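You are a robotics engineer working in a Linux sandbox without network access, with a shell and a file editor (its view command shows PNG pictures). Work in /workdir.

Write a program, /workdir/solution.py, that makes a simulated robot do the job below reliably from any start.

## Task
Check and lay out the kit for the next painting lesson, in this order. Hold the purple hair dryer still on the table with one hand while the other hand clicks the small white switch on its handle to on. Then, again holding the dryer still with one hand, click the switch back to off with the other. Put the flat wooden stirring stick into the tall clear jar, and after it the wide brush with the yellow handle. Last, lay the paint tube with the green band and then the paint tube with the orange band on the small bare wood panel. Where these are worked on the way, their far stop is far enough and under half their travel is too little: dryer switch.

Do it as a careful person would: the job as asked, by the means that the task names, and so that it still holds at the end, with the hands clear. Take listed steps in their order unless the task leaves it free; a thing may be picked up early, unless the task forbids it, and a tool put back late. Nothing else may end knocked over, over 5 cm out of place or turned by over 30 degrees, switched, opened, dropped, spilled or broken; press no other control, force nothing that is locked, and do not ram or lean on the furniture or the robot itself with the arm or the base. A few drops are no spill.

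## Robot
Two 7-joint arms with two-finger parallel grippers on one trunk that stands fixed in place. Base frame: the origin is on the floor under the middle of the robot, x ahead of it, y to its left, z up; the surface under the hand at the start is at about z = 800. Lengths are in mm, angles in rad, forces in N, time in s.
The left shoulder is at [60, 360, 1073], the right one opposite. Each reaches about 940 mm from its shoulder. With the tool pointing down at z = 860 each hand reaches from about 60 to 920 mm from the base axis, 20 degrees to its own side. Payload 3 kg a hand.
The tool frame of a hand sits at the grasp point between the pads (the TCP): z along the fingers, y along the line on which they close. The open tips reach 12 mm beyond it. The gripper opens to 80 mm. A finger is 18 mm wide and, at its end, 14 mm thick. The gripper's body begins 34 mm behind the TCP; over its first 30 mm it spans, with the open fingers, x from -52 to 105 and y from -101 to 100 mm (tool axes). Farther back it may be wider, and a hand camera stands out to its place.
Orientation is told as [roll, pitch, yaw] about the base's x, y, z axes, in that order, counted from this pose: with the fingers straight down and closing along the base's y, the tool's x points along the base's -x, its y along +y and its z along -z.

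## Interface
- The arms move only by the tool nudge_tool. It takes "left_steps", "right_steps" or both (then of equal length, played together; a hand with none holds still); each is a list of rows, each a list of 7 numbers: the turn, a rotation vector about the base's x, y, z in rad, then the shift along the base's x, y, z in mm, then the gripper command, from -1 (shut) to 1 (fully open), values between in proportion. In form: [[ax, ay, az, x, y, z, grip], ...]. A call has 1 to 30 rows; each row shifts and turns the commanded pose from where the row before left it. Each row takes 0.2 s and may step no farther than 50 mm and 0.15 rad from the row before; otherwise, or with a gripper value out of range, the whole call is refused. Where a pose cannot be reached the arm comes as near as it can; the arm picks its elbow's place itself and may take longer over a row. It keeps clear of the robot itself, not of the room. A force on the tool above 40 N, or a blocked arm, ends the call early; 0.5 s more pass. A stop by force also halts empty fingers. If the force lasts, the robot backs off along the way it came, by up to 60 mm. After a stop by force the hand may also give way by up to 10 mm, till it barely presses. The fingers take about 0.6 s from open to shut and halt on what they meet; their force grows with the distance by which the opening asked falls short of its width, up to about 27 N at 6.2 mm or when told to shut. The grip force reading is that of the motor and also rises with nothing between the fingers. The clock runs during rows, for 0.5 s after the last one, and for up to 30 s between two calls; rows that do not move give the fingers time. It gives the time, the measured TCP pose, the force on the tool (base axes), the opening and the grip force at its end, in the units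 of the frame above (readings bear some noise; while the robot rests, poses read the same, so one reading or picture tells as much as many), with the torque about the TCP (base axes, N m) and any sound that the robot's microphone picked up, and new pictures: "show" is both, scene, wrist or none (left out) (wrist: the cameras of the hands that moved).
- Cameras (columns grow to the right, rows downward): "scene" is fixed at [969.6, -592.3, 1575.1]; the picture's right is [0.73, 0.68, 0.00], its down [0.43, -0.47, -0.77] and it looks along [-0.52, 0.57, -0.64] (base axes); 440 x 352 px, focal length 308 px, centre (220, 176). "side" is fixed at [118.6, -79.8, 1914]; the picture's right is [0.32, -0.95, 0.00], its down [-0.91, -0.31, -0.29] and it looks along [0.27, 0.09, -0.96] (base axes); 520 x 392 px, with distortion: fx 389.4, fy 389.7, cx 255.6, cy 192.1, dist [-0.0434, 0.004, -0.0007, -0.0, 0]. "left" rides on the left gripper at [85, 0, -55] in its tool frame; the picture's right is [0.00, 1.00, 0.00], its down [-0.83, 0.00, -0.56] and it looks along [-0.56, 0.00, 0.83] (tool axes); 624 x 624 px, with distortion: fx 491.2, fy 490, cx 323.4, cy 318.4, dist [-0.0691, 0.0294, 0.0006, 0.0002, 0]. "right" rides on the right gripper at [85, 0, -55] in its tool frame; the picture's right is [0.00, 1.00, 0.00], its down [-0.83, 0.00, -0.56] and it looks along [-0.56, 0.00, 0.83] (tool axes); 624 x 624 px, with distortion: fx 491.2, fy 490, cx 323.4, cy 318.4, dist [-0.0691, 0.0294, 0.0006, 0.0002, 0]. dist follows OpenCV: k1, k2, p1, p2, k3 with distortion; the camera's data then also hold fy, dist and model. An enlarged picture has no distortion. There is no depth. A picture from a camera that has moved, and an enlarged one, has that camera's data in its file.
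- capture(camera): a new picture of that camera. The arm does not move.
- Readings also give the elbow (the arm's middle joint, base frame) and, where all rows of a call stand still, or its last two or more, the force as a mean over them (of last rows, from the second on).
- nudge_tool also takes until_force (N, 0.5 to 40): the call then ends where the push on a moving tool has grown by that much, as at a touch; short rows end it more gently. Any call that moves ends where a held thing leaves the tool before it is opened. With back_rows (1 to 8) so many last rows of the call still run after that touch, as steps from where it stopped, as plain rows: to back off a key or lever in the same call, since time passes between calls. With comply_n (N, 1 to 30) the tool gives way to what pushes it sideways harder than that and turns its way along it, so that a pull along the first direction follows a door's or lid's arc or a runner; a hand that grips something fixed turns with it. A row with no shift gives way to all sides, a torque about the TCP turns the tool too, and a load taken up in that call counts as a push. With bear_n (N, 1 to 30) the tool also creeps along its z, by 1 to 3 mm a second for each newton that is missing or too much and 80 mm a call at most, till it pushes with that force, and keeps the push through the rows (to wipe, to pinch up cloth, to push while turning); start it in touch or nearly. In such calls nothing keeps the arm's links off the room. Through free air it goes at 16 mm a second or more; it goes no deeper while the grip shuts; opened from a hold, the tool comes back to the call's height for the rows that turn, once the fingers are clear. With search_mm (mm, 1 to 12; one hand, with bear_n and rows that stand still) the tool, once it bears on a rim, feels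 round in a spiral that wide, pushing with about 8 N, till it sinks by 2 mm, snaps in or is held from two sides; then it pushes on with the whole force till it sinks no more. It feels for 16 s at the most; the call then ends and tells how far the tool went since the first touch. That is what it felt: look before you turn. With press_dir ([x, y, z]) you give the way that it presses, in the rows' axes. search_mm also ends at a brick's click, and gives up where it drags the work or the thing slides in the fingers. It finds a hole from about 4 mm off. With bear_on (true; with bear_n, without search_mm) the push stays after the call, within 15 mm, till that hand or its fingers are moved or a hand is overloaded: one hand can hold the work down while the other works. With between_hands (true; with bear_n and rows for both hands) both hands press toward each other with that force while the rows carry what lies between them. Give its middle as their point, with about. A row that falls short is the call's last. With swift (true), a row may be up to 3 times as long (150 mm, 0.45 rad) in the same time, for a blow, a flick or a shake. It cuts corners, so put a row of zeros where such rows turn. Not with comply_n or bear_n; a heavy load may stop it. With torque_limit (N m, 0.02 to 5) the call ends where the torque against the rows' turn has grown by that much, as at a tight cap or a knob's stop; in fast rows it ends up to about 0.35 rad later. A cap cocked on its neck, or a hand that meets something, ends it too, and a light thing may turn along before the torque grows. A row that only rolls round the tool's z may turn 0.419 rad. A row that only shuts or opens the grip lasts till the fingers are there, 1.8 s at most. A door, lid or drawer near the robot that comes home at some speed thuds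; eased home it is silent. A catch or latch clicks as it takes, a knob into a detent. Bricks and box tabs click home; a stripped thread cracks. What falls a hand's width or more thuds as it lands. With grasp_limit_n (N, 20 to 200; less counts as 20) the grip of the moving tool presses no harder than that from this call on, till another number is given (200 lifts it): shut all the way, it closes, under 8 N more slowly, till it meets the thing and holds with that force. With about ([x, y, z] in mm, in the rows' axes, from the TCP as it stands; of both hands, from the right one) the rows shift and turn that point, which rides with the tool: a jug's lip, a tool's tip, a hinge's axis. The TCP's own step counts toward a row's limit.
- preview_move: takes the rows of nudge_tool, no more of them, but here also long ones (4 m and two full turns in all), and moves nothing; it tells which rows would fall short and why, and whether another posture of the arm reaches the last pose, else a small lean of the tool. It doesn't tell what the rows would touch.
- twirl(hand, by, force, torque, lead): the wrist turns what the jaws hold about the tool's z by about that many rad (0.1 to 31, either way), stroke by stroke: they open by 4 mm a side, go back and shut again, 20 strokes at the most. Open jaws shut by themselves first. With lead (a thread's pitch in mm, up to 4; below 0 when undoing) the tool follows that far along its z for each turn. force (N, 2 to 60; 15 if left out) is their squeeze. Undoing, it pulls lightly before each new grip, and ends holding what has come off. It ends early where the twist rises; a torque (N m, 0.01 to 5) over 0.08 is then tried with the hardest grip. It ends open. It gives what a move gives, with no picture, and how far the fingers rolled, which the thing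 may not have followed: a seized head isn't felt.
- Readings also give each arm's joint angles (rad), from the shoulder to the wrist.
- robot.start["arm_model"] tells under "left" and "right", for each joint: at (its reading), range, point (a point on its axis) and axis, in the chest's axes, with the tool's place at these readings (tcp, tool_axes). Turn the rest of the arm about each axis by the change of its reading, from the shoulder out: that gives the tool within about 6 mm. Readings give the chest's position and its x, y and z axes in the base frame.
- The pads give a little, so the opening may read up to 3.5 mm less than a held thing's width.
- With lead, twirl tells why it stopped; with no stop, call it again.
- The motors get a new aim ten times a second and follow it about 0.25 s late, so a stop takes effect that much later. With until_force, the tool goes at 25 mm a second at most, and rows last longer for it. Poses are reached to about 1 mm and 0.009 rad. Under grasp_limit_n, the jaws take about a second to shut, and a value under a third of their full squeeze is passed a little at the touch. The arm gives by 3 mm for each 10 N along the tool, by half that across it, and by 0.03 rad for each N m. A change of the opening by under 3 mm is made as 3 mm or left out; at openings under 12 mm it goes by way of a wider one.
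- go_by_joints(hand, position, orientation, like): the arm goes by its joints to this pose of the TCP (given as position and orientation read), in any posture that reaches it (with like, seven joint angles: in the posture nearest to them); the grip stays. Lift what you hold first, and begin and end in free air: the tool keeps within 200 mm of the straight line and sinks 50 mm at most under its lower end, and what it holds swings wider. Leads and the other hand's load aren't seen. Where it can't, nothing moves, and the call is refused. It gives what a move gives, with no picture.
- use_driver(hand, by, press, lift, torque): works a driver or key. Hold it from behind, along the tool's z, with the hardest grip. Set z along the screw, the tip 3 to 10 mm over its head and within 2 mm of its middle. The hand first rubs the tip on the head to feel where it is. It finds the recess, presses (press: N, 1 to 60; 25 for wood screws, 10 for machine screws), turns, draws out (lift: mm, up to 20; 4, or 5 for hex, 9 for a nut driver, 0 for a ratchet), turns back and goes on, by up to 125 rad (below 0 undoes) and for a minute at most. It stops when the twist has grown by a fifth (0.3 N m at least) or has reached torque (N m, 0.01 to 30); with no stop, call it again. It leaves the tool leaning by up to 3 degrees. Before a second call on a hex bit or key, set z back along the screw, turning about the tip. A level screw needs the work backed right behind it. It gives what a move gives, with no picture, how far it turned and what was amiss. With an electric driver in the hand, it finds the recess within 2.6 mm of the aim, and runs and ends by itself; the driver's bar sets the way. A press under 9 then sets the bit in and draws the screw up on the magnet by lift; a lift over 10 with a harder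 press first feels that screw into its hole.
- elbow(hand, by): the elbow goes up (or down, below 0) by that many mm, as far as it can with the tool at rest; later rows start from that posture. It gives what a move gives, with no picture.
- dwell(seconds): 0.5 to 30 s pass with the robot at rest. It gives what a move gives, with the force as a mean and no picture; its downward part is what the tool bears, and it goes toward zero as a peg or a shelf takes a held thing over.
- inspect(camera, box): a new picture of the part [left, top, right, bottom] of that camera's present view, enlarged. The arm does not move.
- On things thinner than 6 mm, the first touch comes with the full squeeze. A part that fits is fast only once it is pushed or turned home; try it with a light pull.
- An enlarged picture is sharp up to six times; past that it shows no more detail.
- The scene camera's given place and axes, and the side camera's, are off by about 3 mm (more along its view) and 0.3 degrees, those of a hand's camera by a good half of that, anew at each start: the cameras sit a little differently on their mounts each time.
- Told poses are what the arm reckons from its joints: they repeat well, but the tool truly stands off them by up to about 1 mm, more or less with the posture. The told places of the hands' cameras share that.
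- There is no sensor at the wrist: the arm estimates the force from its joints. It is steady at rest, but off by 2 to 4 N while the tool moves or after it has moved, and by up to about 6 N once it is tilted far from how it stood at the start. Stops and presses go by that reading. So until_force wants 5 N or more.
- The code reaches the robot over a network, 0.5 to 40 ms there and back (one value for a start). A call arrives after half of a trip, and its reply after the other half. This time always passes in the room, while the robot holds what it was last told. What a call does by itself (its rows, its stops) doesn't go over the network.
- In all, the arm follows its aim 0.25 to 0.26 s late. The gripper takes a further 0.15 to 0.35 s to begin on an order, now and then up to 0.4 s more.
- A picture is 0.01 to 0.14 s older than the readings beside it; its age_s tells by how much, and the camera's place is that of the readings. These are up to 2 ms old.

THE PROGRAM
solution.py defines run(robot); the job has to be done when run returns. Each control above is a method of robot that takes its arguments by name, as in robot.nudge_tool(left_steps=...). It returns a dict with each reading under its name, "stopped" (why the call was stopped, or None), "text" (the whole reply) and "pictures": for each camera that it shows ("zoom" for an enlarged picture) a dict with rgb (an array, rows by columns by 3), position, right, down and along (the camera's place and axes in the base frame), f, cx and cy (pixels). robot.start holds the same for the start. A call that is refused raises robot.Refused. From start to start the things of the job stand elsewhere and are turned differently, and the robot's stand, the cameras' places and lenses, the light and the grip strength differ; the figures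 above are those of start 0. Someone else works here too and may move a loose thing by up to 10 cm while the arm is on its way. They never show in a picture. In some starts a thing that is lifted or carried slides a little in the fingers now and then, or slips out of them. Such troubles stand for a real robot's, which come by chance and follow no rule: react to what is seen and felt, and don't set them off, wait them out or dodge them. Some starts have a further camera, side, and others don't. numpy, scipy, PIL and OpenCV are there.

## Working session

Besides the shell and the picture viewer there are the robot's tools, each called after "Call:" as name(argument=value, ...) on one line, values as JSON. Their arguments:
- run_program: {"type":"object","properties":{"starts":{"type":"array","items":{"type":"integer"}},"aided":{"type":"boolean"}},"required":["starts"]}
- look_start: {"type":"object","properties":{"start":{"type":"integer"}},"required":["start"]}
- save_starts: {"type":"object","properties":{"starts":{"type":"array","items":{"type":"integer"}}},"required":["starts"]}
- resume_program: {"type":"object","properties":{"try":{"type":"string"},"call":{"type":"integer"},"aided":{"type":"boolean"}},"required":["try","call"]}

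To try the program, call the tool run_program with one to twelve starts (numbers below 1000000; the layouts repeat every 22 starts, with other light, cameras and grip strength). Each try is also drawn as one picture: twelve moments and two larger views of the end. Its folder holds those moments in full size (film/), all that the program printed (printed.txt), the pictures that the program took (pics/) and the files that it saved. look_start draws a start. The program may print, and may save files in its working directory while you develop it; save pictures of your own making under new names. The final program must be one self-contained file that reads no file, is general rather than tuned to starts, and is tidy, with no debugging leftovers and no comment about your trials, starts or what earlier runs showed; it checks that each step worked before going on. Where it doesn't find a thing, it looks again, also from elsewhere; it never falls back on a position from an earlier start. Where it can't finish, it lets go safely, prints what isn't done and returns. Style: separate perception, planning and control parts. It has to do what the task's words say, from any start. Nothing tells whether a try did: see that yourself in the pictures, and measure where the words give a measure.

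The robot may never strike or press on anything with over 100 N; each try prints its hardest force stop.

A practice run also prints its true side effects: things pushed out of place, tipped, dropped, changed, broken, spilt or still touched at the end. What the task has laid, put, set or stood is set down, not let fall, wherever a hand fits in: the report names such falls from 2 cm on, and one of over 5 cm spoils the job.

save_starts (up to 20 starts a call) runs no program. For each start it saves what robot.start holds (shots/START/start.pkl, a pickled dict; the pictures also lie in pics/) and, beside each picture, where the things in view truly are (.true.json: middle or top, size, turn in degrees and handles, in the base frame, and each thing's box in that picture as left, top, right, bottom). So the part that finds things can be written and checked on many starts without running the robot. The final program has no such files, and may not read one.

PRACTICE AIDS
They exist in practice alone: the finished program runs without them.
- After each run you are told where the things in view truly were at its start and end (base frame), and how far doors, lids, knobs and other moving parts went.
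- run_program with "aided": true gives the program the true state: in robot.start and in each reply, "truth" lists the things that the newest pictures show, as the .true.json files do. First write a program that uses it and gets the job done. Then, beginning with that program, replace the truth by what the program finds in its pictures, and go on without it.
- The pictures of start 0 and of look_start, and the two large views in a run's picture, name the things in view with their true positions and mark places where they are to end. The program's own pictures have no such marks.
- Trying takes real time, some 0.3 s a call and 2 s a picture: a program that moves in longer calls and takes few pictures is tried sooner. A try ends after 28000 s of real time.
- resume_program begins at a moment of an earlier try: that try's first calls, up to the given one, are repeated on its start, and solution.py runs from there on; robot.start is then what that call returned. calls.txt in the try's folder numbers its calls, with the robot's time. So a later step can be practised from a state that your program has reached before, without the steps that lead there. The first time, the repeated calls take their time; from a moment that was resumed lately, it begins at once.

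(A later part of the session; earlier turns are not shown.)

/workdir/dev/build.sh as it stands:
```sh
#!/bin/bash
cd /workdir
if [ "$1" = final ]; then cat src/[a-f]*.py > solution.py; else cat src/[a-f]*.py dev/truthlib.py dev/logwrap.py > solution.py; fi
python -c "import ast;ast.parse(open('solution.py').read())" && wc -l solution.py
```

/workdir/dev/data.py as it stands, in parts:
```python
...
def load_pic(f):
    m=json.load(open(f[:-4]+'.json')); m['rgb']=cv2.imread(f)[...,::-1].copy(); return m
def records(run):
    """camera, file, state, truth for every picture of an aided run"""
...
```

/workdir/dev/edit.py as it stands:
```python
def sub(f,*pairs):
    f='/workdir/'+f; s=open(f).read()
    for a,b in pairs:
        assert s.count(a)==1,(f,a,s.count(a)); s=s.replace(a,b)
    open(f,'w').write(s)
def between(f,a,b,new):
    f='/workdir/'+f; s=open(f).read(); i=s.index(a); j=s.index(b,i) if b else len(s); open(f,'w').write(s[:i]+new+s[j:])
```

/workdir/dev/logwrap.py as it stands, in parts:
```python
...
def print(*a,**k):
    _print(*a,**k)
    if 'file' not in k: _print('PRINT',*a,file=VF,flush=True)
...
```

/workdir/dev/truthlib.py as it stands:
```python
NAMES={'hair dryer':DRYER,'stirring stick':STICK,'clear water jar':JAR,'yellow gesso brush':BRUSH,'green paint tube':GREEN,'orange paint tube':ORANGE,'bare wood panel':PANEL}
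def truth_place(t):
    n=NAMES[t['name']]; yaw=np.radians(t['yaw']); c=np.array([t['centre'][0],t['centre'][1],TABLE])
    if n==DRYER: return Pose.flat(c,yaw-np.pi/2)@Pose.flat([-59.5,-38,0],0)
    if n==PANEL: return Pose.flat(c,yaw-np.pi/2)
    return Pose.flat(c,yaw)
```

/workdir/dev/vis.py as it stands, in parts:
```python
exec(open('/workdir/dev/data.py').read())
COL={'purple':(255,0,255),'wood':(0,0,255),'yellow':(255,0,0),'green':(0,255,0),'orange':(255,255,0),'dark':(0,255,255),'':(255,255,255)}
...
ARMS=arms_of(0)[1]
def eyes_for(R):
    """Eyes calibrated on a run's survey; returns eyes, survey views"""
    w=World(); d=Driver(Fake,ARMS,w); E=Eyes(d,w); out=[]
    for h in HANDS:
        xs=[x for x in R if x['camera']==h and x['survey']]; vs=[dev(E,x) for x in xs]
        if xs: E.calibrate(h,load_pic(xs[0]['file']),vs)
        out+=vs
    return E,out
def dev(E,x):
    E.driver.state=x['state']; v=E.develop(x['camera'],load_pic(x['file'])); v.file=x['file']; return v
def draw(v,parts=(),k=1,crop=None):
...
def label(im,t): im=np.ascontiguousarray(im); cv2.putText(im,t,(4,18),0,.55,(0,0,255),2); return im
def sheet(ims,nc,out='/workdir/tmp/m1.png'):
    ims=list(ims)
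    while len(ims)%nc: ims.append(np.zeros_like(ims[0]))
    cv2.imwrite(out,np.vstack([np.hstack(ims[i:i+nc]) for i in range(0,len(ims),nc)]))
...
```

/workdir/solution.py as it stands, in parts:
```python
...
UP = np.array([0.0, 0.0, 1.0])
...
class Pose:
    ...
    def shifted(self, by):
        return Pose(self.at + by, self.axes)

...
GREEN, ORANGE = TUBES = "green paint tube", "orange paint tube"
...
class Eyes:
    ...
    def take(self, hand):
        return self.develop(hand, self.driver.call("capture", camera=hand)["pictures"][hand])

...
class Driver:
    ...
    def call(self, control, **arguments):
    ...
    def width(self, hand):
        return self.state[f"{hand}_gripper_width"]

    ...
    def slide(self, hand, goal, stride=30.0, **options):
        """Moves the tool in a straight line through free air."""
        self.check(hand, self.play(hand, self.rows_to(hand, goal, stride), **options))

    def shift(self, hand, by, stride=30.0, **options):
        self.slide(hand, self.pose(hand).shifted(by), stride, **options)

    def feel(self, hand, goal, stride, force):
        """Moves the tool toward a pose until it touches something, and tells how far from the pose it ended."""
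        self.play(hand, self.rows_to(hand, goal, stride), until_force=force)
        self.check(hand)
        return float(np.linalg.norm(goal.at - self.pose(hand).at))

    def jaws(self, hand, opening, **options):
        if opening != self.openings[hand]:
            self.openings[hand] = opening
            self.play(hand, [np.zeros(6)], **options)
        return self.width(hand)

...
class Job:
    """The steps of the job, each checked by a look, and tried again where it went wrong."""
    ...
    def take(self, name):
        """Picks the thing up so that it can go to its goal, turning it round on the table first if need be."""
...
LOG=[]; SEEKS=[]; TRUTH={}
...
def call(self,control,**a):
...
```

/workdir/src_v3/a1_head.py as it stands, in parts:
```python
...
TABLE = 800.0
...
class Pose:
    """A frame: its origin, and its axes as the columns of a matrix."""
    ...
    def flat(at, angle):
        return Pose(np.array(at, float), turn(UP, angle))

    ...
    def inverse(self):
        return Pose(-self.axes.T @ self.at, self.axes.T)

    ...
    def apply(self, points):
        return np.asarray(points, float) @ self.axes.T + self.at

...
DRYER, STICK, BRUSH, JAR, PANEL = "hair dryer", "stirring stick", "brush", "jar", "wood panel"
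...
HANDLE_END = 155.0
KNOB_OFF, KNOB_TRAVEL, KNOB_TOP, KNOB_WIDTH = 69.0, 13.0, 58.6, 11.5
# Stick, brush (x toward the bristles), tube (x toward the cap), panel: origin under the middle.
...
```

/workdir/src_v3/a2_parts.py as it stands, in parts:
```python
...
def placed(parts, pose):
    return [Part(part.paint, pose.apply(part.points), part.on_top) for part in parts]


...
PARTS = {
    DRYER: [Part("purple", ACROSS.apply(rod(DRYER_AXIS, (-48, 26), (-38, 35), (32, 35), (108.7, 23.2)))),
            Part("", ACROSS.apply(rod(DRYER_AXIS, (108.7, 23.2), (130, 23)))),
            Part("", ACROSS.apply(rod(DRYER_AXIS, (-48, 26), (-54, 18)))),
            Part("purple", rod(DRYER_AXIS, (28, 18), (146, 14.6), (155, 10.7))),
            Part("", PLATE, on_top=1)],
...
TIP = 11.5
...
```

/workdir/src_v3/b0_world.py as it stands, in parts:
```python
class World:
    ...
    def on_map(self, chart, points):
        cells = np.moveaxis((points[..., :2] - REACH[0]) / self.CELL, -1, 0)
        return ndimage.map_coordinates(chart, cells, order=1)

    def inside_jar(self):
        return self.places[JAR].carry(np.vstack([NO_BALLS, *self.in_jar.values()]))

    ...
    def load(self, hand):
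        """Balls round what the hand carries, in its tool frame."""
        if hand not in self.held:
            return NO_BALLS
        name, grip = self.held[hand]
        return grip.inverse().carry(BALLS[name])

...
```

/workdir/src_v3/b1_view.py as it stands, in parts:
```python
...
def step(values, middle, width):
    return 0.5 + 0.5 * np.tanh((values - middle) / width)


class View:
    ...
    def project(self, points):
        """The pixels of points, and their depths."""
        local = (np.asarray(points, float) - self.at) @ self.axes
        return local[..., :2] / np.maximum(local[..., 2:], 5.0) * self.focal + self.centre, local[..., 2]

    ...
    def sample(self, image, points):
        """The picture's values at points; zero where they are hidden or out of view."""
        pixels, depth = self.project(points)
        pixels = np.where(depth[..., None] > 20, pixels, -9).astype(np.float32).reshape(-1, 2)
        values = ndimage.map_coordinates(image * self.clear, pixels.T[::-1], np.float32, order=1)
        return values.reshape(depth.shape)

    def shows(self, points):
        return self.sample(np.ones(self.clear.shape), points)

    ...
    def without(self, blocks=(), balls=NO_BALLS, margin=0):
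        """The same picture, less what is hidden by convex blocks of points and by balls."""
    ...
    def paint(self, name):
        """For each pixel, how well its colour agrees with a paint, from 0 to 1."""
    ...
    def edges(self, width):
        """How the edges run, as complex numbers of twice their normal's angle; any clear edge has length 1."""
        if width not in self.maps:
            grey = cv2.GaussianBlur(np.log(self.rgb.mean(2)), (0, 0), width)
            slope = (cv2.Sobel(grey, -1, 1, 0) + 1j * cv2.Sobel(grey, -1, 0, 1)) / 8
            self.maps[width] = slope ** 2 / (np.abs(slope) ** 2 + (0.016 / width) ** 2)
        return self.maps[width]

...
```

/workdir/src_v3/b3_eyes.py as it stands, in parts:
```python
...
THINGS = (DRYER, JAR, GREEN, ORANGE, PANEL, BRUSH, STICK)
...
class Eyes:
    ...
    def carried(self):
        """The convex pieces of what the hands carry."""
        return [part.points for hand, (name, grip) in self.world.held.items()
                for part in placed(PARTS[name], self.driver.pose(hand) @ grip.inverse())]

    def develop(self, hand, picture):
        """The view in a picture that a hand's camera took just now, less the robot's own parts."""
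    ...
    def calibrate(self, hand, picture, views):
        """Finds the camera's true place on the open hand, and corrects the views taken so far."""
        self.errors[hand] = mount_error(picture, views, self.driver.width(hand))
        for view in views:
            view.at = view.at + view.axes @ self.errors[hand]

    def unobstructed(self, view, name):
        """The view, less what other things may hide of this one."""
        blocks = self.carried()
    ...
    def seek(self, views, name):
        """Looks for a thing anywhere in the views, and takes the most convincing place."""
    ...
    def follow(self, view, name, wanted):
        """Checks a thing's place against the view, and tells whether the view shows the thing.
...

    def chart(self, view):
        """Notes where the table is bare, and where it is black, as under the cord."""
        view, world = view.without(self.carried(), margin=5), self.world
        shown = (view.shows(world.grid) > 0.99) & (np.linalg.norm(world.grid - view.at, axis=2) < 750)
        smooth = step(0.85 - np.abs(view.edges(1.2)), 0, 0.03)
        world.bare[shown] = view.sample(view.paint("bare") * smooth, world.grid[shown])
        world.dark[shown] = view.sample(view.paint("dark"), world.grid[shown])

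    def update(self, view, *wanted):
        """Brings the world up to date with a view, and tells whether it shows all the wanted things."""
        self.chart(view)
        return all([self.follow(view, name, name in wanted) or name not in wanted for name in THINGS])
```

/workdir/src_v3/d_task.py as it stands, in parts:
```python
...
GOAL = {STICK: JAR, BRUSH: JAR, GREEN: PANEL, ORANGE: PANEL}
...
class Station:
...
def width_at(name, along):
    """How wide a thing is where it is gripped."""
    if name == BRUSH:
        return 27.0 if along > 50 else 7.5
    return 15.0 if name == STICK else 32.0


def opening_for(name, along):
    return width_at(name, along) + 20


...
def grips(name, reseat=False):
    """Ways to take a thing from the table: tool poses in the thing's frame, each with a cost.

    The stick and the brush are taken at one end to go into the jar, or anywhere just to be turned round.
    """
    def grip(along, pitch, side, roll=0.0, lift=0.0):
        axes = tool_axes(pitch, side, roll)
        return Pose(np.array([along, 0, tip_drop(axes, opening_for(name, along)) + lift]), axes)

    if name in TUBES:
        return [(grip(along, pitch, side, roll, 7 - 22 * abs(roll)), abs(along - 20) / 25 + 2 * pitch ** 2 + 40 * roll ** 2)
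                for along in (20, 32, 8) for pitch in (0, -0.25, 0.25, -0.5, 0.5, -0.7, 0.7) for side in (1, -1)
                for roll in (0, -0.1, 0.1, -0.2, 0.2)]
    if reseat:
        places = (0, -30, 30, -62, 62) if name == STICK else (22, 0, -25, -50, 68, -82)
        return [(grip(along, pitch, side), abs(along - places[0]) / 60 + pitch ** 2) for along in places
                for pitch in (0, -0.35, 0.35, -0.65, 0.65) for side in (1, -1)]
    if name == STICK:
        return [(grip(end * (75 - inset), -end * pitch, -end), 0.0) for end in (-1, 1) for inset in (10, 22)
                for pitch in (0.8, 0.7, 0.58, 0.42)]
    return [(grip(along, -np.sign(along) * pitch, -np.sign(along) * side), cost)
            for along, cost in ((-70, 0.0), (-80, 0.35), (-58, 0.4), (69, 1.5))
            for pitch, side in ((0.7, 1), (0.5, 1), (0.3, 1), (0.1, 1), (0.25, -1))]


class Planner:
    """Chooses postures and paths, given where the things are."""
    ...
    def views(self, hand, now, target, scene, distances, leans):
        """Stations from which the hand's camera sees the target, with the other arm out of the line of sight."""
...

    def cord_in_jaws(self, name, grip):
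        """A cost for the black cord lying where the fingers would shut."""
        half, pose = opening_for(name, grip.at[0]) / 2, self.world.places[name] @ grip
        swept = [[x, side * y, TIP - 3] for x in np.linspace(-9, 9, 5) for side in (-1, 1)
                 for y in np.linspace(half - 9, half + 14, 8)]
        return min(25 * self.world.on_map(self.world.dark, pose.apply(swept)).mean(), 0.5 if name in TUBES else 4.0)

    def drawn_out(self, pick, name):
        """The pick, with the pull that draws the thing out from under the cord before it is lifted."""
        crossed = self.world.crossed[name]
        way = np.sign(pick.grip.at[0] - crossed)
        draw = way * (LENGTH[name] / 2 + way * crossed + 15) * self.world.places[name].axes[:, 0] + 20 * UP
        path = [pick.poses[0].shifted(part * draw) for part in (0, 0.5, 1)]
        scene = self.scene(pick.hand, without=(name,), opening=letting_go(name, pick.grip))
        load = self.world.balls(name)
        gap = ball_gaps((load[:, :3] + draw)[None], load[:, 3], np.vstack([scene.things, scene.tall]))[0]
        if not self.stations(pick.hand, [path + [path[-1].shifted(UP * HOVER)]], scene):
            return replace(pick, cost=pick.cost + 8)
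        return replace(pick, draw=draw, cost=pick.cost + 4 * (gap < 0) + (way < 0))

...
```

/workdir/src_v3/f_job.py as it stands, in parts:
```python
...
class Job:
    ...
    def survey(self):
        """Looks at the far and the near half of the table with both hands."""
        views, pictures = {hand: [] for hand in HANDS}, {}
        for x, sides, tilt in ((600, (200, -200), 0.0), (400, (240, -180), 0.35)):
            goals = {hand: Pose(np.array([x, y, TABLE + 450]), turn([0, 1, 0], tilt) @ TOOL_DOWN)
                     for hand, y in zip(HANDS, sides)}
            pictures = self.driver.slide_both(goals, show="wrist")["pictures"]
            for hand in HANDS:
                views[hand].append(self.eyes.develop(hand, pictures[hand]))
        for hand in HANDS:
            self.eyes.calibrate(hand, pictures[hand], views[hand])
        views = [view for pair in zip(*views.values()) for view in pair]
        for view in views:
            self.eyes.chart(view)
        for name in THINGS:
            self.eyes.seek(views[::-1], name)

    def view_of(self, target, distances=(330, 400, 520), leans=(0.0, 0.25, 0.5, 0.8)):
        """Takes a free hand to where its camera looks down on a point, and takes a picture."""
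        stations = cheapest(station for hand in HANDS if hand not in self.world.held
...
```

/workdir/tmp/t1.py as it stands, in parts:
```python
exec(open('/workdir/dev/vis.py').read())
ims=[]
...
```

View /workdir/tmp/m1.png

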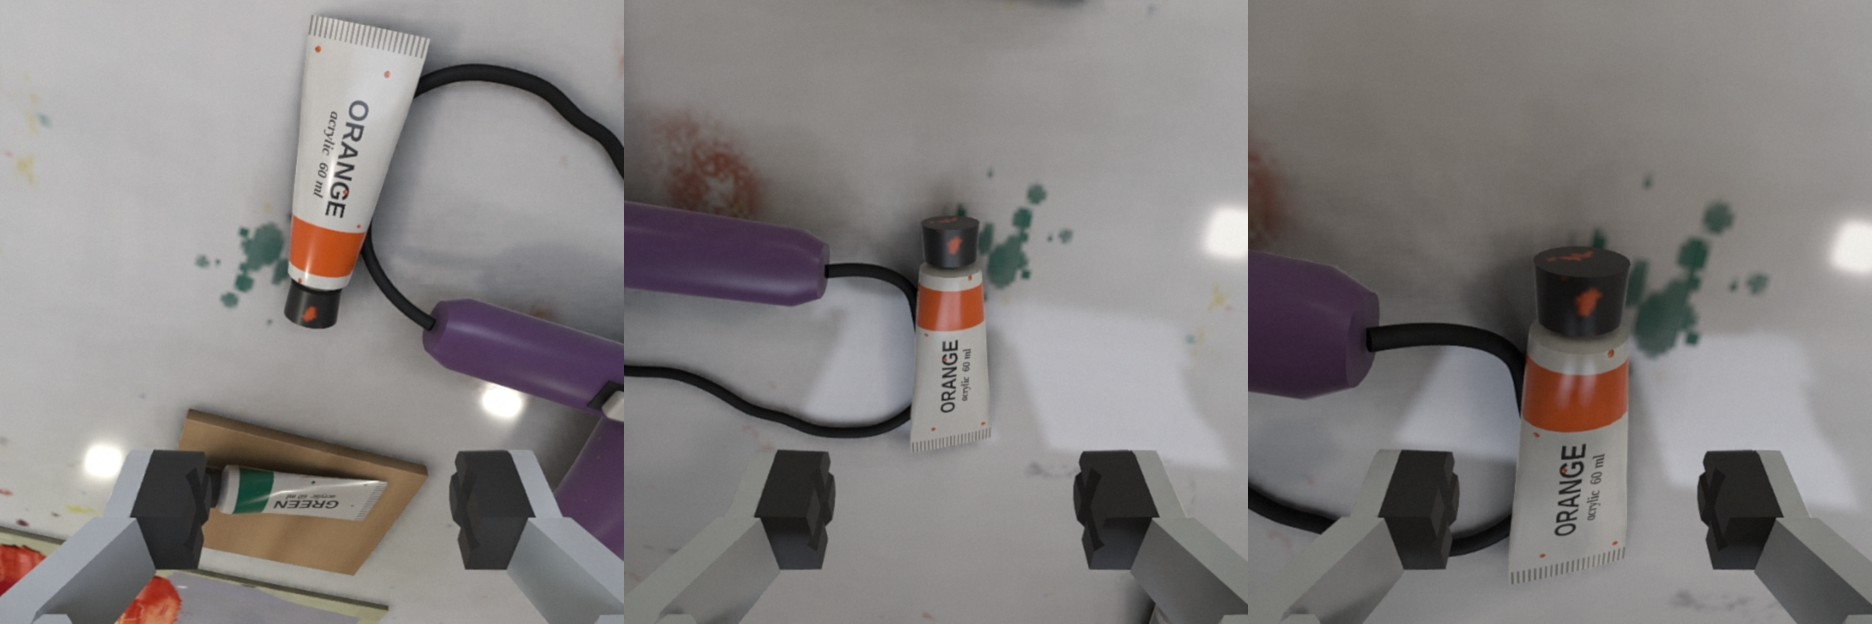

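```bash
cd /workdir; python - <<'E'
exec(open('dev/edit.py').read())
sub('src/a1_head.py',
('''KNOB_OFF, KNOB_TRAVEL''','''# Its cord sags from the handle's end to the table: distances from there, and the heights of the cord's middle.
CORD_RADIUS, CORD_SAG = 3.3, ([16, 28, 40, 52, 65], [34, 23, 11, 8, 3.3])
KNOB_OFF, KNOB_TRAVEL'''))
sub('src/b0_world.py',
('''    def inside_jar(self):''','''    def cord_level(self, points):
        """The points at which the cord's middle would run, if it passed these places."""
        end = self.places[DRYER].apply([HANDLE_END, 0, 0]) if DRYER in self.places else np.zeros(3)
        heights = np.interp(np.linalg.norm((points - end)[..., :2], axis=-1), *CORD_SAG)
        return np.concatenate([points[..., :2], TABLE + heights[..., None]], -1)

    def inside_jar(self):'''))
between('src/b3_eyes.py','    def chart(self, view):',None,'''    def chart(self, view):
        """Notes where the table is bare, and where something black lies on it, as the cord does."""
        view, world = view.without(self.carried(), margin=5), self.world
        near = np.linalg.norm(world.grid - view.at, axis=2) < 750
        shown = near & (view.shows(world.grid) > 0.99)
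        smooth = step(0.85 - np.abs(view.edges(1.2)), 0, 0.03)
        world.bare[shown] = view.sample(view.paint("bare") * smooth, world.grid[shown])
        things = [part.points for name, pose in world.places.items() if name in (DRYER, *TUBES)
                  for part in placed(PARTS[name], pose)]
        view, level = view.without(things, margin=4), world.cord_level(world.grid)
        shown = near & (view.shows(level) > 0.99)
        world.dark[shown] = view.sample(view.paint("dark"), level[shown])

    def update(self, view, *wanted):
        """Brings the world up to date with a view, and tells whether it shows all the wanted things."""
        shown = [self.follow(view, name, name in wanted) or name not in wanted for name in THINGS]
        self.chart(view)
        return all(shown)
''')
sub('src/f_job.py',
('''        for view in views:
            self.eyes.chart(view)
        for name in THINGS:
            self.eyes.seek(views[::-1], name)
''','''        for name in THINGS:
            self.eyes.seek(views[::-1], name)
        for view in views:
            self.eyes.chart(view)
'''))
sub('src/d_task.py',
('''    return 15.0 if name == STICK else 32.0
''','''    return 15.0 if name == STICK else float(np.interp(along, [-8, 20, 32, 50], [35, 32, 30, 23]))
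'''),
('''        return [(grip(along, pitch, side, roll, 7 - 22 * abs(roll)), abs(along - 20) / 25 + 2 * pitch ** 2 + 40 * roll ** 2)
                for along in (20, 32, 8) for pitch in (0, -0.25, 0.25, -0.5, 0.5, -0.7, 0.7) for side in (1, -1)
                for roll in (0, -0.1, 0.1, -0.2, 0.2)]
''','''        return [(grip(along, pitch, side, roll, lift - 22 * abs(roll)), cost + 2 * pitch ** 2 + 40 * roll ** 2)
                for along, lift, cost in ((20, 7, 0.0), (32, 7, 0.5), (8, 7, 0.5), (-6, 6, 1.5), (52, 10, 1.5))
                for pitch in (0, -0.25, 0.25, -0.5, 0.5, -0.7, 0.7) for side in (1, -1)
                for roll in (0, -0.1, 0.1, -0.2, 0.2)]
'''))
between('src/d_task.py','    def cord_in_jaws(self','    def drawn_out(','''    def cord_in_jaws(self, name, grip):
        """A cost for the cord lying where the fingers would shut, unless they pass over it."""
        half, pose = opening_for(name, grip.at[0]) / 2, self.world.places[name] @ grip
        swept = pose.apply([[x, side * y, TIP - 3] for x in np.linspace(-10, 10, 7) for side in (-1, 1)
                            for y in np.linspace(half - 11, half + 12, 9)])
        depth = self.world.cord_level(swept)[:, 2] + CORD_RADIUS - (swept[:, 2] - 3)
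        return min(45 * np.mean(self.world.on_map(self.world.dark, swept) * np.clip(depth / 4, 0.1, 1)), 5.0)

''')
E
cat > dev/t_cord1.py <<'E'
exec(open('/workdir/dev/data.py').read())
exec(open('/workdir/dev/vis.py').read())
import re
# world built from a run's pictures up to each grasp; shows the cord chart and the grips' costs
ims=[]
for run in sys.argv[1:]:
    R=records(run); log=pickle.load(open(f'/workdir/runs/{run}/log.pkl','rb'))
    E,vs=eyes_for(R); w=E.world; P=Planner(ARMS,w)
    def places(call): return {n:Pose.flat(a,y) for n,(a,y) in log[call-1][3]['places'].items()}
    w.places=places(4)
    for v in vs: E.chart(v)
    txt=open(f'/workdir/runs/{run}/verbose.txt').read()
    grasps=[(int(c),n) for n,c in re.findall(r'> grasp (.*)\n  \[(\d+)\]',txt)]
    done=0
    def show(n,tag):
        pl=w.places[n]; g=pl.apply([[x,y,0] for y in np.arange(70,-70,-.5) for x in np.arange(-110,110,.5)]).reshape(280,440,3)
        im=np.repeat((255-255*w.on_map(w.dark,g)).astype(np.uint8)[...,None],3,2).copy()
        for part in PARTS[n]: cv2.polylines(im,[cv2.convexHull(np.int32(part.points[:,:2]*[2,-2]+[220,140]))],True,(255,0,0))
        cs={}
        for gr,c in grips(n):
            if c<1.6: cs.setdefault(int(gr.at[0]),P.cord_in_jaws(n,gr))
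        if max(cs.values())>0.15:
            print(run,n,tag,{k:round(v,2) for k,v in cs.items()}); ims.append(label(im,f'{run[4:]} {n[:6]} {tag}'))
    for n in GOAL:
        if n in w.places: show(n,'survey')
    for c,n in grasps:
        for x in R:
            if not x['survey'] and done<x['call']<c:
                w.places=places(x['call']+1); w.held={k:(m,Pose(a,b)) for k,(m,a,b) in log[x['call']-1][3]['held'].items()}; E.chart(dev(E,x))
        done=c; w.places=places(c); show(n,'close')
if ims: sheet(ims[:24],4)
E
python dev/t_cord1.py 012_start22016 010_start6 012_start15411 012_start13210 012_start17614 012_start19815 012_start11008 011_start1032 011_start2033 011_start3026 011_start4019
```

```text
012_start22016 brush survey {-70: np.float64(0.42), -80: np.float64(0.72), -58: np.float64(0.98), 69: np.float64(0.88)}
012_start22016 orange paint tube survey {20: 5.0, 32: 5.0, 8: np.float64(3.48), -6: np.float64(1.3), 52: np.float64(4.15)}
012_start22016 brush close {-70: np.float64(1.26), -80: np.float64(0.41), -58: np.float64(0.42), 69: np.float64(4.29)}
012_start22016 orange paint tube close {20: np.float64(1.87), 32: 5.0, 8: np.float64(1.03), -6: np.float64(0.74), 52: 5.0}
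010_start6 orange paint tube survey {20: np.float64(0.0), 32: np.float64(0.0), 8: np.float64(0.34), -6: np.float64(1.01), 52: np.float64(0.0)}
010_start6 green paint tube close {20: np.float64(0.29), 32: np.float64(0.26), 8: np.float64(0.25), -6: np.float64(0.51), 52: np.float64(0.22)}
010_start6 orange paint tube close {20: np.float64(0.1), 32: np.float64(0.13), 8: np.float64(0.17), -6: np.float64(1.98), 52: np.float64(0.03)}
012_start15411 orange paint tube survey {20: np.float64(0.69), 32: np.float64(0.81), 8: np.float64(0.37), -6: np.float64(0.96), 52: np.float64(0.01)}
012_start15411 orange paint tube close {20: np.float64(1.09), 32: np.float64(0.92), 8: np.float64(0.58), -6: np.float64(1.01), 52: np.float64(0.28)}
012_start13210 brush close {-70: np.float64(0.62), -80: np.float64(0.53), -58: np.float64(0.6), 69: np.float64(0.1)}
012_start13210 orange paint tube close {20: np.float64(0.18), 32: np.float64(0.22), 8: np.float64(0.07), -6: np.float64(0.05), 52: np.float64(0.2)}
012_start17614 stirring stick survey {-65: np.float64(0.0), -53: np.float64(0.0), 65: np.float64(0.82), 53: np.float64(0.87)}
012_start17614 brush survey {-70: np.float64(0.0), -80: np.float64(0.0), -58: np.float64(0.0), 69: np.float64(0.17)}
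012_start17614 stirring stick close {-65: np.float64(0.0), -53: np.float64(0.0), 65: np.float64(1.05), 53: np.float64(0.61)}
012_start17614 brush close {-70: np.float64(0.12), -80: np.float64(0.27), -58: np.float64(0.13), 69: np.float64(0.16)}
012_start19815 green paint tube survey {20: np.float64(0.31), 32: np.float64(0.28), 8: np.float64(0.24), -6: np.float64(0.18), 52: np.float64(0.09)}
012_start19815 brush close {-70: np.float64(0.0), -80: np.float64(0.0), -58: np.float64(0.01), 69: np.float64(0.65)}
012_start19815 green paint tube close {20: np.float64(0.23), 32: np.float64(0.12), 8: np.float64(0.27), -6: np.float64(0.33), 52: np.float64(0.01)}
012_start19815 orange paint tube close {20: np.float64(0.45), 32: np.float64(0.2), 8: np.float64(0.56), -6: np.float64(0.4), 52: np.float64(0.1)}
012_start11008 stirring stick survey {-65: np.float64(3.42), -53: np.float64(0.58), 65: np.float64(0.0), 53: np.float64(0.0)}
012_start11008 stirring stick close {-65: np.float64(4.47), -53: np.float64(1.41), 65: np.float64(0.0), 53: np.float64(0.0)}
011_start1032 brush survey {-70: np.float64(0.0), -80: np.float64(0.0), -58: np.float64(0.0), 69: 5.0}
011_start1032 green paint tube survey {20: np.float64(2.59), 32: np.float64(0.0), 8: np.float64(3.33), -6: np.float64(1.1), 52: np.float64(0.0)}
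011_start1032 brush close {-70: np.float64(0.01), -80: np.float64(0.0), -58: np.float64(0.03), 69: np.float64(4.89)}
011_start1032 green paint tube close {20: np.float64(3.94), 32: np.float64(0.24), 8: np.float64(4.39), -6: np.float64(1.36), 52: np.float64(0.08)}
011_start1032 orange paint tube close {20: np.float64(0.02), 32: np.float64(0.02), 8: np.float64(0.1), -6: np.float64(0.25), 52: np.float64(0.0)}
011_start2033 stirring stick survey {-65: np.float64(0.01), -53: np.float64(0.69), 65: np.float64(0.0), 53: np.float64(0.0)}
011_start2033 orange paint tube survey {20: np.float64(0.2), 32: np.float64(0.15), 8: np.float64(0.14), -6: np.float64(0.02), 52: np.float64(0.18)}
011_start2033 stirring stick close {-65: np.float64(0.01), -53: np.float64(0.91), 65: np.float64(0.01), 53: np.float64(0.0)}
011_start2033 brush close {-70: np.float64(0.0), -80: np.float64(0.0), -58: np.float64(0.0), 69: np.float64(0.17)}
011_start2033 orange paint tube close {20: np.float64(0.32), 32: np.float64(0.25), 8: np.float64(0.3), -6: np.float64(0.27), 52: np.float64(0.14)}
011_start3026 orange paint tube survey {20: np.float64(0.0), 32: np.float64(0.0), 8: np.float64(0.0), -6: np.float64(0.0), 52: np.float64(1.79)}
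011_start3026 green paint tube close {20: np.float64(0.15), 32: np.float64(0.17), 8: np.float64(0.21), -6: np.float64(0.29), 52: np.float64(0.45)}
011_start3026 orange paint tube close {20: np.float64(0.07), 32: np.float64(0.26), 8: np.float64(0.04), -6: np.float64(0.08), 52: 5.0}
011_start4019 green paint tube survey {20: np.float64(0.32), 32: np.float64(0.31), 8: np.float64(0.29), -6: np.float64(0.29), 52: np.float64(0.1)}
011_start4019 brush close {-70: np.float64(0.0), -80: np.float64(0.0), -58: np.float64(0.03), 69: np.float64(0.18)}
011_start4019 green paint tube close {20: np.float64(0.19), 32: np.float64(0.16), 8: np.float64(0.23), -6: np.float64(0.33), 52: np.float64(0.16)}
011_start4019 orange paint tube close {20: np.float64(0.21), 32: np.float64(0.15), 8: np.float64(0.17), -6: np.float64(0.07), 52: np.float64(0.09)}
```

View /workdir/tmp/m1.png

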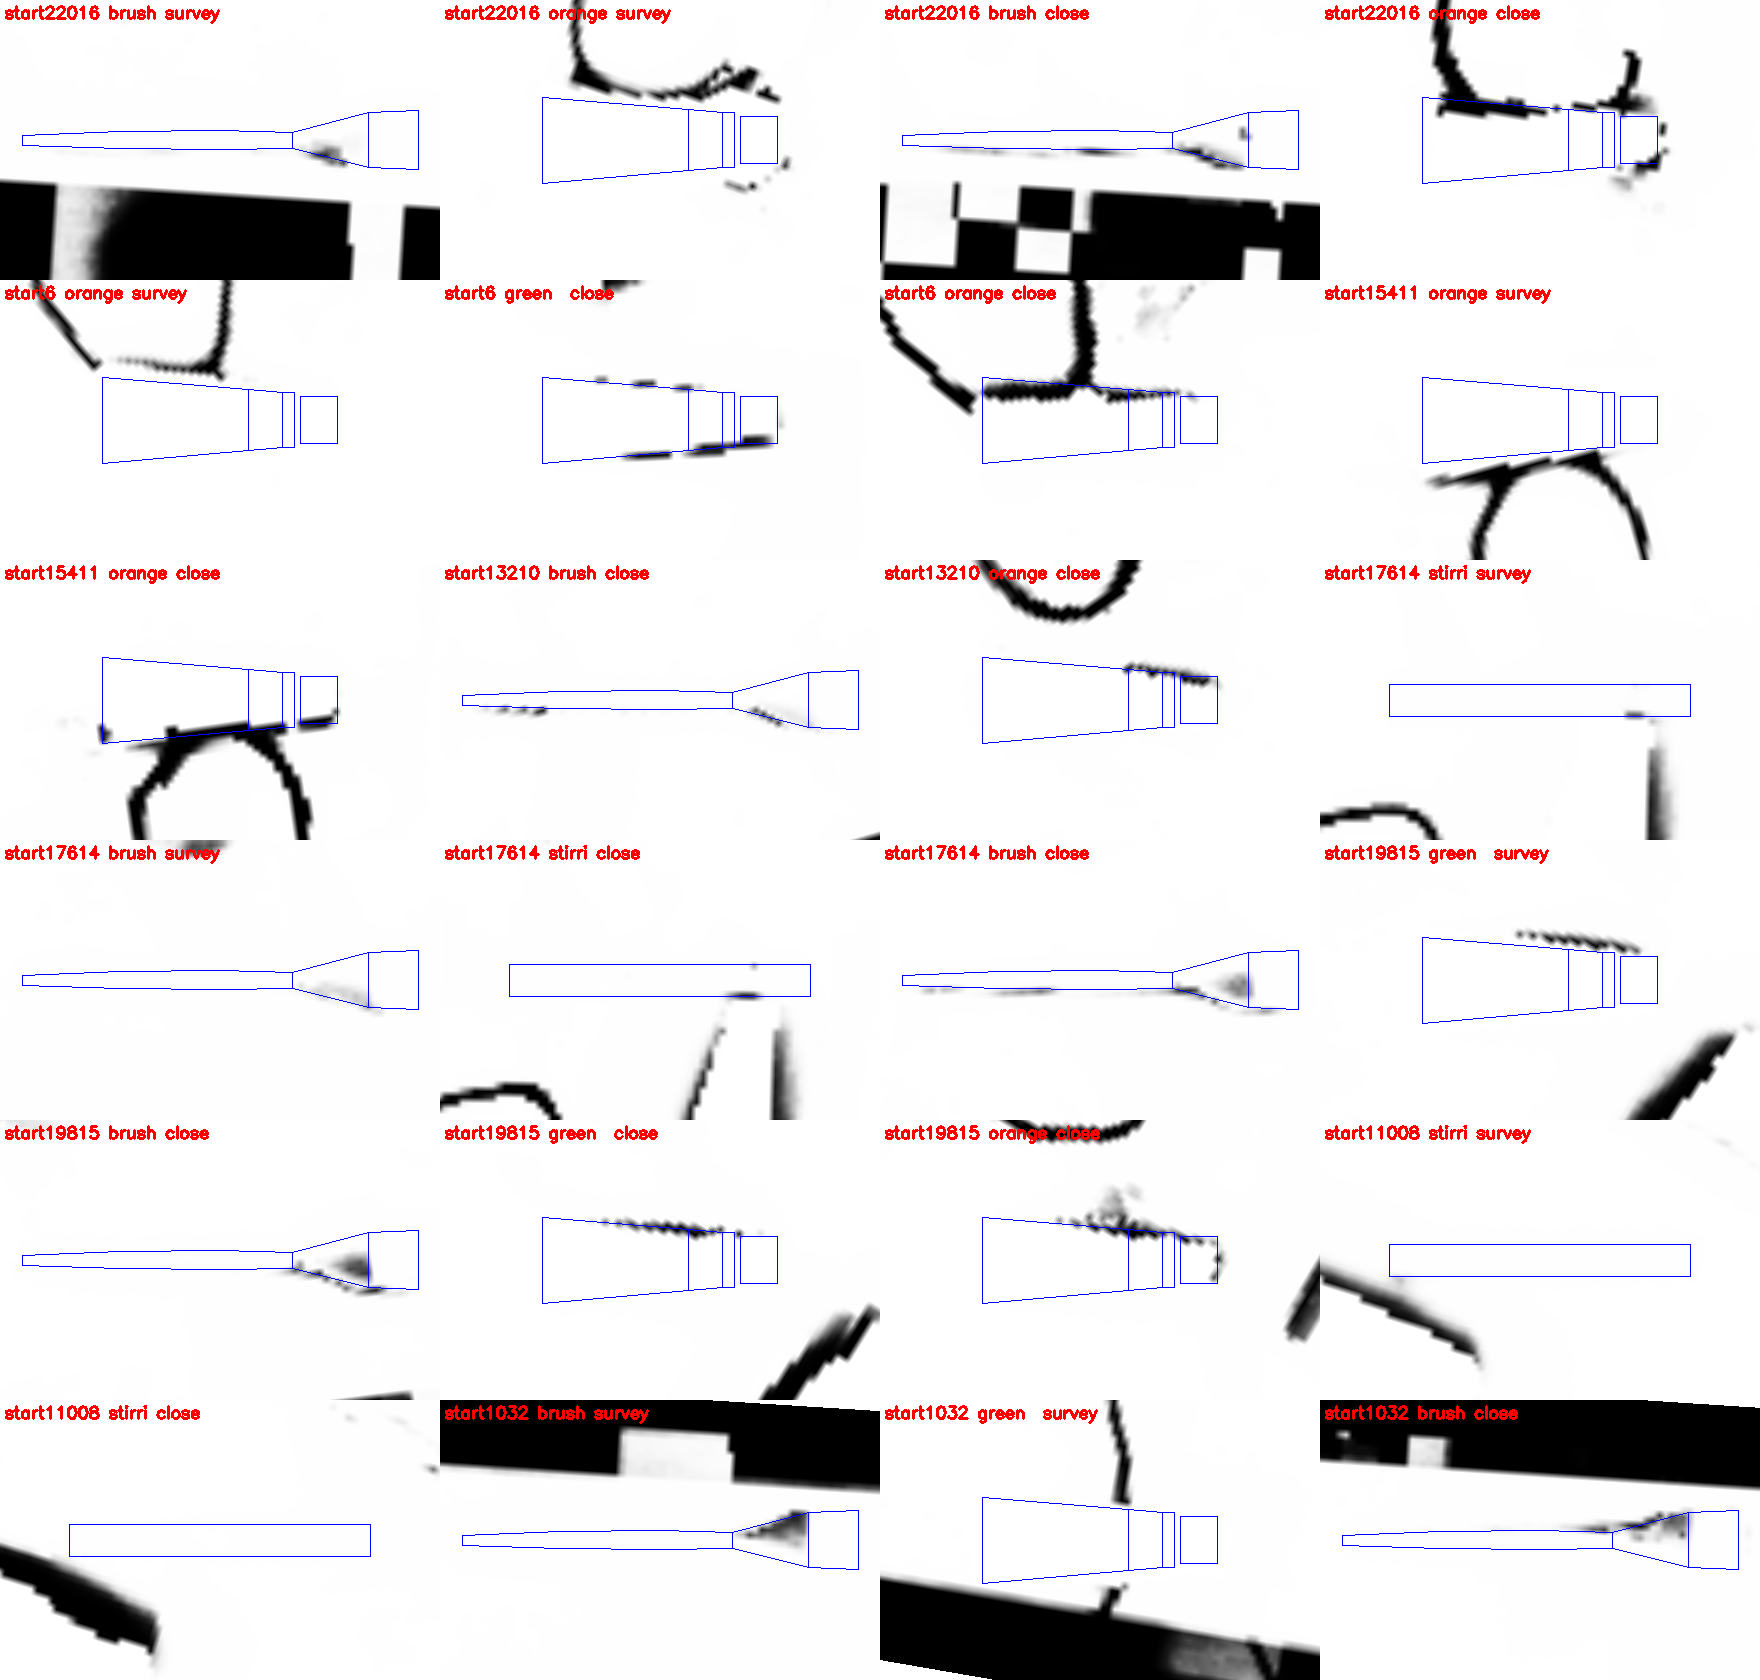

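```bash
cd /workdir; python - <<'E'
exec(open('dev/vis.py').read())
E,_=eyes_for(records('012_start22016')); print(E.errors,E.whites)
log=pickle.load(open('runs/012_start22016/log.pkl','rb'))
P={n:(np.round(a,1).tolist(),round(y,3)) for n,(a,y) in log[133][3]['places'].items()}; print(P)
open('dev/exp2.py','w').write('''
def run(robot):
    J=Job(robot); d=J.driver; w=J.world; h='right'; n=ORANGE
    w.places={k:Pose.flat(a,y) for k,(a,y) in %r.items()}
    J.eyes.errors={k:np.array(v) for k,v in %r.items()}
    d.openings[h]=52.0
    def tr(r): return [(t['name'][:6],t['centre'],t.get('yaw')) for t in r.get('truth') or [] if t['name'] in('hair dryer','orange paint tube')]
    def shot(tag):
        r=d.call('capture',camera=h); print(tag,len(LOG),d.width(h),tr(r))
    for along,pitch,side in ((8,.25,1),(-6,.25,1),(52,0,1),(8,0,1),(20,.25,1),(32,.25,1),(20,0,1)):
        g=[g for g,c in grips(n) if g.at[0]==along and abs(np.arcsin(g.axes[0,2])-pitch)<.01 and abs(g.axes[1,2])<.01 and np.sign(g.axes[0,0])==side][0]
        d.jaws(h,opening_for(n,along))
        d.slide(h,(w.places[n]@g).shifted(70*UP)); J.eyes.update(J.eyes.take(h),n); goal=w.places[n]@g
        d.slide(h,goal.shifted(25*UP)); short=d.feel(h,goal,3.0,8); print('GRIP',along,pitch,'short %%.1f'%%short)
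        d.jaws(h,0.0,grasp_limit_n=20)
        d.shift(h,40*UP,10.0); shot(' 40'); d.shift(h,40*UP,10.0); shot(' 80')
        d.shift(h,-60*UP,10.0); d.feel(h,goal,2.0,6); d.jaws(h,opening_for(n,along)); d.shift(h,70*UP)
    pickle.dump(LOG,open('log.pkl','wb'))
'''%(P,{k:v.round(2).tolist() for k,v in E.errors.items()}))
E
dev/build.sh; cat dev/exp2.py >> solution.py; grep -n "" runs/012_start22016/calls.txt | sed -n 128,140p | cut -c1-120
```

```text
{'left': array([ 0.11, -0.15, -0.9 ]), 'right': array([-1.42,  0.95, -0.76])} {'left': array([175.78, 171.83, 173.99], dtype=float32), 'right': array([156.17, 154.31, 153.13], dtype=float32)}
{'hair dryer': ([531.5, -132.0, 800.0], -0.007), 'jar': ([438.3, 373.4, 800.0], 0.0), 'orange paint tube': ([743.1, -169.3, 800.0], 1.737), 'wood panel': ([700.6, 51.5, 800.0], -0.001), 'green paint tube': ([706.1, 21.5, 809.0], 0.008)}
2067 solution.py
128:128 216.4 s capture
129:129 222.5 s go_by_joints
130:130 222.6 s capture
131:131 223.9 s nudge_tool
132:132 225.1 s nudge_tool
133:133 225.1 s capture
134:134 226.1 s nudge_tool
135:135 228.3 s nudge_tool
136:136 230.5 s nudge_tool
137:137 231.8 s nudge_tool
138:138 233.2 s nudge_tool
139:139 239.4 s go_by_joints
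140:140 239.4 s capture
```

Call:
resume_program(try="runs/012_start22016", call=132, aided=true)

```text
start 22016: the program ran to its end; ended at 346 s after 98 calls; force stops 0; side effects: none; picture: runs/015_start22016/film.png
truly, at the start (base frame, mm): hair dryer middle [590.0, -94.0, 835.0], turned 90.0 degrees; dryer switch middle [599.0, -132.0, 855.0], slid to 0.0 (shut 0.0, open 13.0); stirring stick middle [411.0, 198.0, 801.0], turned 82.0 degrees; clear water jar middle [437.0, 373.0, 885.0], turned 38.0 degrees; yellow gesso brush middle [297.0, 182.0, 805.0], turned -86.0 degrees; green paint tube middle [388.0, -100.0, 809.0], turned -29.0 degrees; bare wood panel middle [700.0, 50.0, 804.0], turned 90.0 degrees; orange paint tube middle [742.0, -167.0, 812.0], turned 97.0 degrees
truly, at the end (base frame, mm): hair dryer middle [582.0, -92.0, 835.0], turned 91.0 degrees; stirring stick middle [411.0, 378.0, 878.0], turned -13.0 degrees; clear water jar middle [437.0, 373.0, 885.0], turned 38.0 degrees; yellow gesso brush middle [428.0, 390.0, 899.0], turned -63.0 degrees; green paint tube middle [705.0, 21.0, 818.0], turned 0.0 degrees; bare wood panel middle [700.0, 50.0, 804.0], turned 90.0 degrees; orange paint tube middle [748.0, -172.0, 810.0], turned 108.0 degrees; grey paint tube middle [913.0, -356.0, 809.0], turned 102.0 degrees; red paint lid middle [850.0, -475.0, 855.0], turned 180.0 degrees; hair dryer cord middle [453.0, -318.0, 807.0]; red paint jar middle [850.0, -475.0, 829.0], turned -180.0 degrees; red round brush middle [1025.0, -335.0, 805.0], turned 93.0 degrees; clear brush tube middle [1029.0, 37.0, 810.0], turned -168.0 degrees; brown pointed brush middle [1027.0, 36.0, 808.0], turned 12.0 degrees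; clear brush guard middle [1033.0, 68.0, 806.0], turned -167.0 degrees; pink eraser middle [1075.0, -4.0, 806.0], turned 104.0 degrees
truly, parts that move: dryer switch slides from 0 (shut) to 13 (open) mm: 0 at the start, 0 to 13 on the way, 0 at the end
GRIP 8 0.25 short 0.4
 40 8 34.0 [('hair d', [591.0, -94.0, 835.0], 90.0), ('orange', [742.0, -167.0, 852.0], 99.0)]
 80 10 34.0 [('hair d', [591.0, -94.0, 835.0], 90.0), ('orange', [742.0, -167.0, 892.0], 99.0)]
GRIP -6 0.25 short 0.5
 40 22 35.5 [('hair d', [591.0, -94.0, 835.0], 90.0), ('orange', [743.0, -166.0, 852.0], 99.0)]
 80 24 35.5 [('hair d', [591.0, -94.0, 835.0], 90.0), ('orange', [743.0, -166.0, 892.0], 99.0)]
GRIP 52 0 short 1.5
 40 36 24.2 [('hair d', [587.0, -95.0, 835.0], 89.0), ('orange', [745.0, -166.0, 850.0], 103.0)]
 80 38 24.2 [('hair d', [587.0, -95.0, 835.0], 89.0), ('orange', [745.0, -166.0, 890.0], 103.0)]
GRIP 8 0 short 0.7
 40 50 33.5 [('hair d', [587.0, -95.0, 835.0], 89.0), ('orange', [746.0, -167.0, 850.0], 104.0)]
 80 52 33.5 [('hair d', [587.0, -95.0, 835.0], 89.0), ('orange', [746.0, -167.0, 890.0], 104.0)]
GRIP 20 0.25 short 0.8
 40 64 31.8 [('hair d', [587.0, -95.0, 835.0], 89.0), ('orange', [746.0, -168.0, 850.0], 105.0)]
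 80 66 31.8 [('hair d', [587.0, -95.0, 835.0], 89.0), ('orange', [746.0, -168.0, 890.0], 105.0)]
GRIP 32 0.25 short 1.9
 40 78 29.0 [('hair d', [586.0, -92.0, 835.0], 91.0), ('orange', [747.0, -171.0, 850.0], 105.0)]
 80 80 29.0 [('hair d', [586.0, -92.0, 835.0], 91.0), ('orange', [747.0, -170.0, 890.0], 105.0)]
GRIP 20 0 short 0.5
 40 92 31.5 [('hair d', [582.0, -92.0, 835.0], 91.0), ('orange', [748.0, -171.0, 849.0], 109.0)]
 80 94 31.5 [('hair d', [582.0, -92.0, 835.0], 91.0), ('orange', [748.0, -172.0, 889.0], 109.0)]
```

```bash
cd /workdir; cat > dev/t_snag.py <<'E'
exec(open('/workdir/dev/vis.py').read())
E,_=eyes_for(records('012_start22016'))
def views_of(run):
    log=pickle.load(open(f'/workdir/runs/{run}/log.pkl','rb')); files=sorted(glob.glob(f'/workdir/runs/{run}/pics/*_right.png'))
    caps=[]; state=None
    for c,a,r,*_ in log:
        if 'left_position' in r: state=r
        if c=='capture' and a['camera']=='right': caps.append(state)
    out=[]
    for f,s in zip(files[-len(caps):],caps):
        if s is None: continue
        E.driver.state=s; v=E.develop('right',load_pic(f)); v.tool=E.driver.pose('right'); v.w=E.driver.width('right'); out.append(v)
    return out
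def gr(along,pitch): return [g for g,c in grips(ORANGE) if g.at[0]==along and abs(np.arcsin(g.axes[0,2])-pitch)<.01 and abs(g.axes[1,2])<.01 and g.axes[0,0]>0][0]
cases=[]
v=views_of('014_start22016'); print([x.tool.at[2] for x in v]); cases+=[('caught50-80',v[-3],v[-2],gr(20,.25))]
v=views_of('013_start22016'); print([x.tool.at[2] for x in v]); cases+=[('free40-70',v[-3],v[-2],gr(20,.25))]
v=views_of('015_start22016')
for i,(a,p) in enumerate(((8,.25),(-6,.25),(52,0),(8,0),(20,.25),(32,.25),(20,0))): cases.append((f'free{a}',v[-21+3*i+1],v[-21+3*i+2],gr(a,p)))
ims=[]
for tag,a,b,g in cases:
    out=[]
    for v in (a,b):
        parts=[p.points for p in placed(PARTS[ORANGE],v.tool@g.inverse())]
        scale=v.focal[0]/v.project(v.tool.at)[1]
        u=v.without(parts,margin=int(3*scale)); near=cv2.dilate(1-v.without(parts).clear|0,np.ones((1,1)))
        d=ndimage.distance_transform_edt((v.paint('dark')>0.5)&(u.clear>0))
        rows,cols=np.indices(d.shape); c=v.project(v.tool.at)[0]; zone=np.hypot(cols-c[0],rows-c[1])<45*scale
        out.append((d*zone/scale,u))
    (d0,_),(d1,u)=out
    both=np.minimum(ndimage.maximum_filter(d0,int(8*scale)),d1)
    print(tag,'scale %.1f'%scale,'r0 %.1f r1 %.1f both %.1f'%(d0.max(),d1.max(),both.max()))
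    im=draw(u); im[both>1.5]=(0,0,255); ims.append(label(cv2.resize(im,(400,400)),tag))
sheet(ims,5)
E
python dev/t_snag.py
```

```text
[np.float64(849.5), np.float64(870.0), np.float64(900.2), np.float64(950.4)]
[np.float64(819.7), np.float64(820.2), np.float64(839.6), np.float64(860.2), np.float64(889.8), np.float64(949.7)]
caught50-80 scale 5.2 r0 3.4 r1 3.3 both 3.3
free40-70 scale 5.2 r0 2.5 r1 2.1 both 1.0
free8 scale 5.2 r0 2.0 r1 1.9 both 0.0
free-6 scale 5.2 r0 2.2 r1 2.0 both 0.0
free52 scale 5.2 r0 2.2 r1 1.8 both 1.7
free8 scale 5.2 r0 2.5 r1 2.1 both 0.0
free20 scale 5.2 r0 2.1 r1 2.1 both 0.0
free32 scale 5.2 r0 2.1 r1 2.3 both 1.2
free20 scale 5.2 r0 2.7 r1 2.3 both 1.4
```

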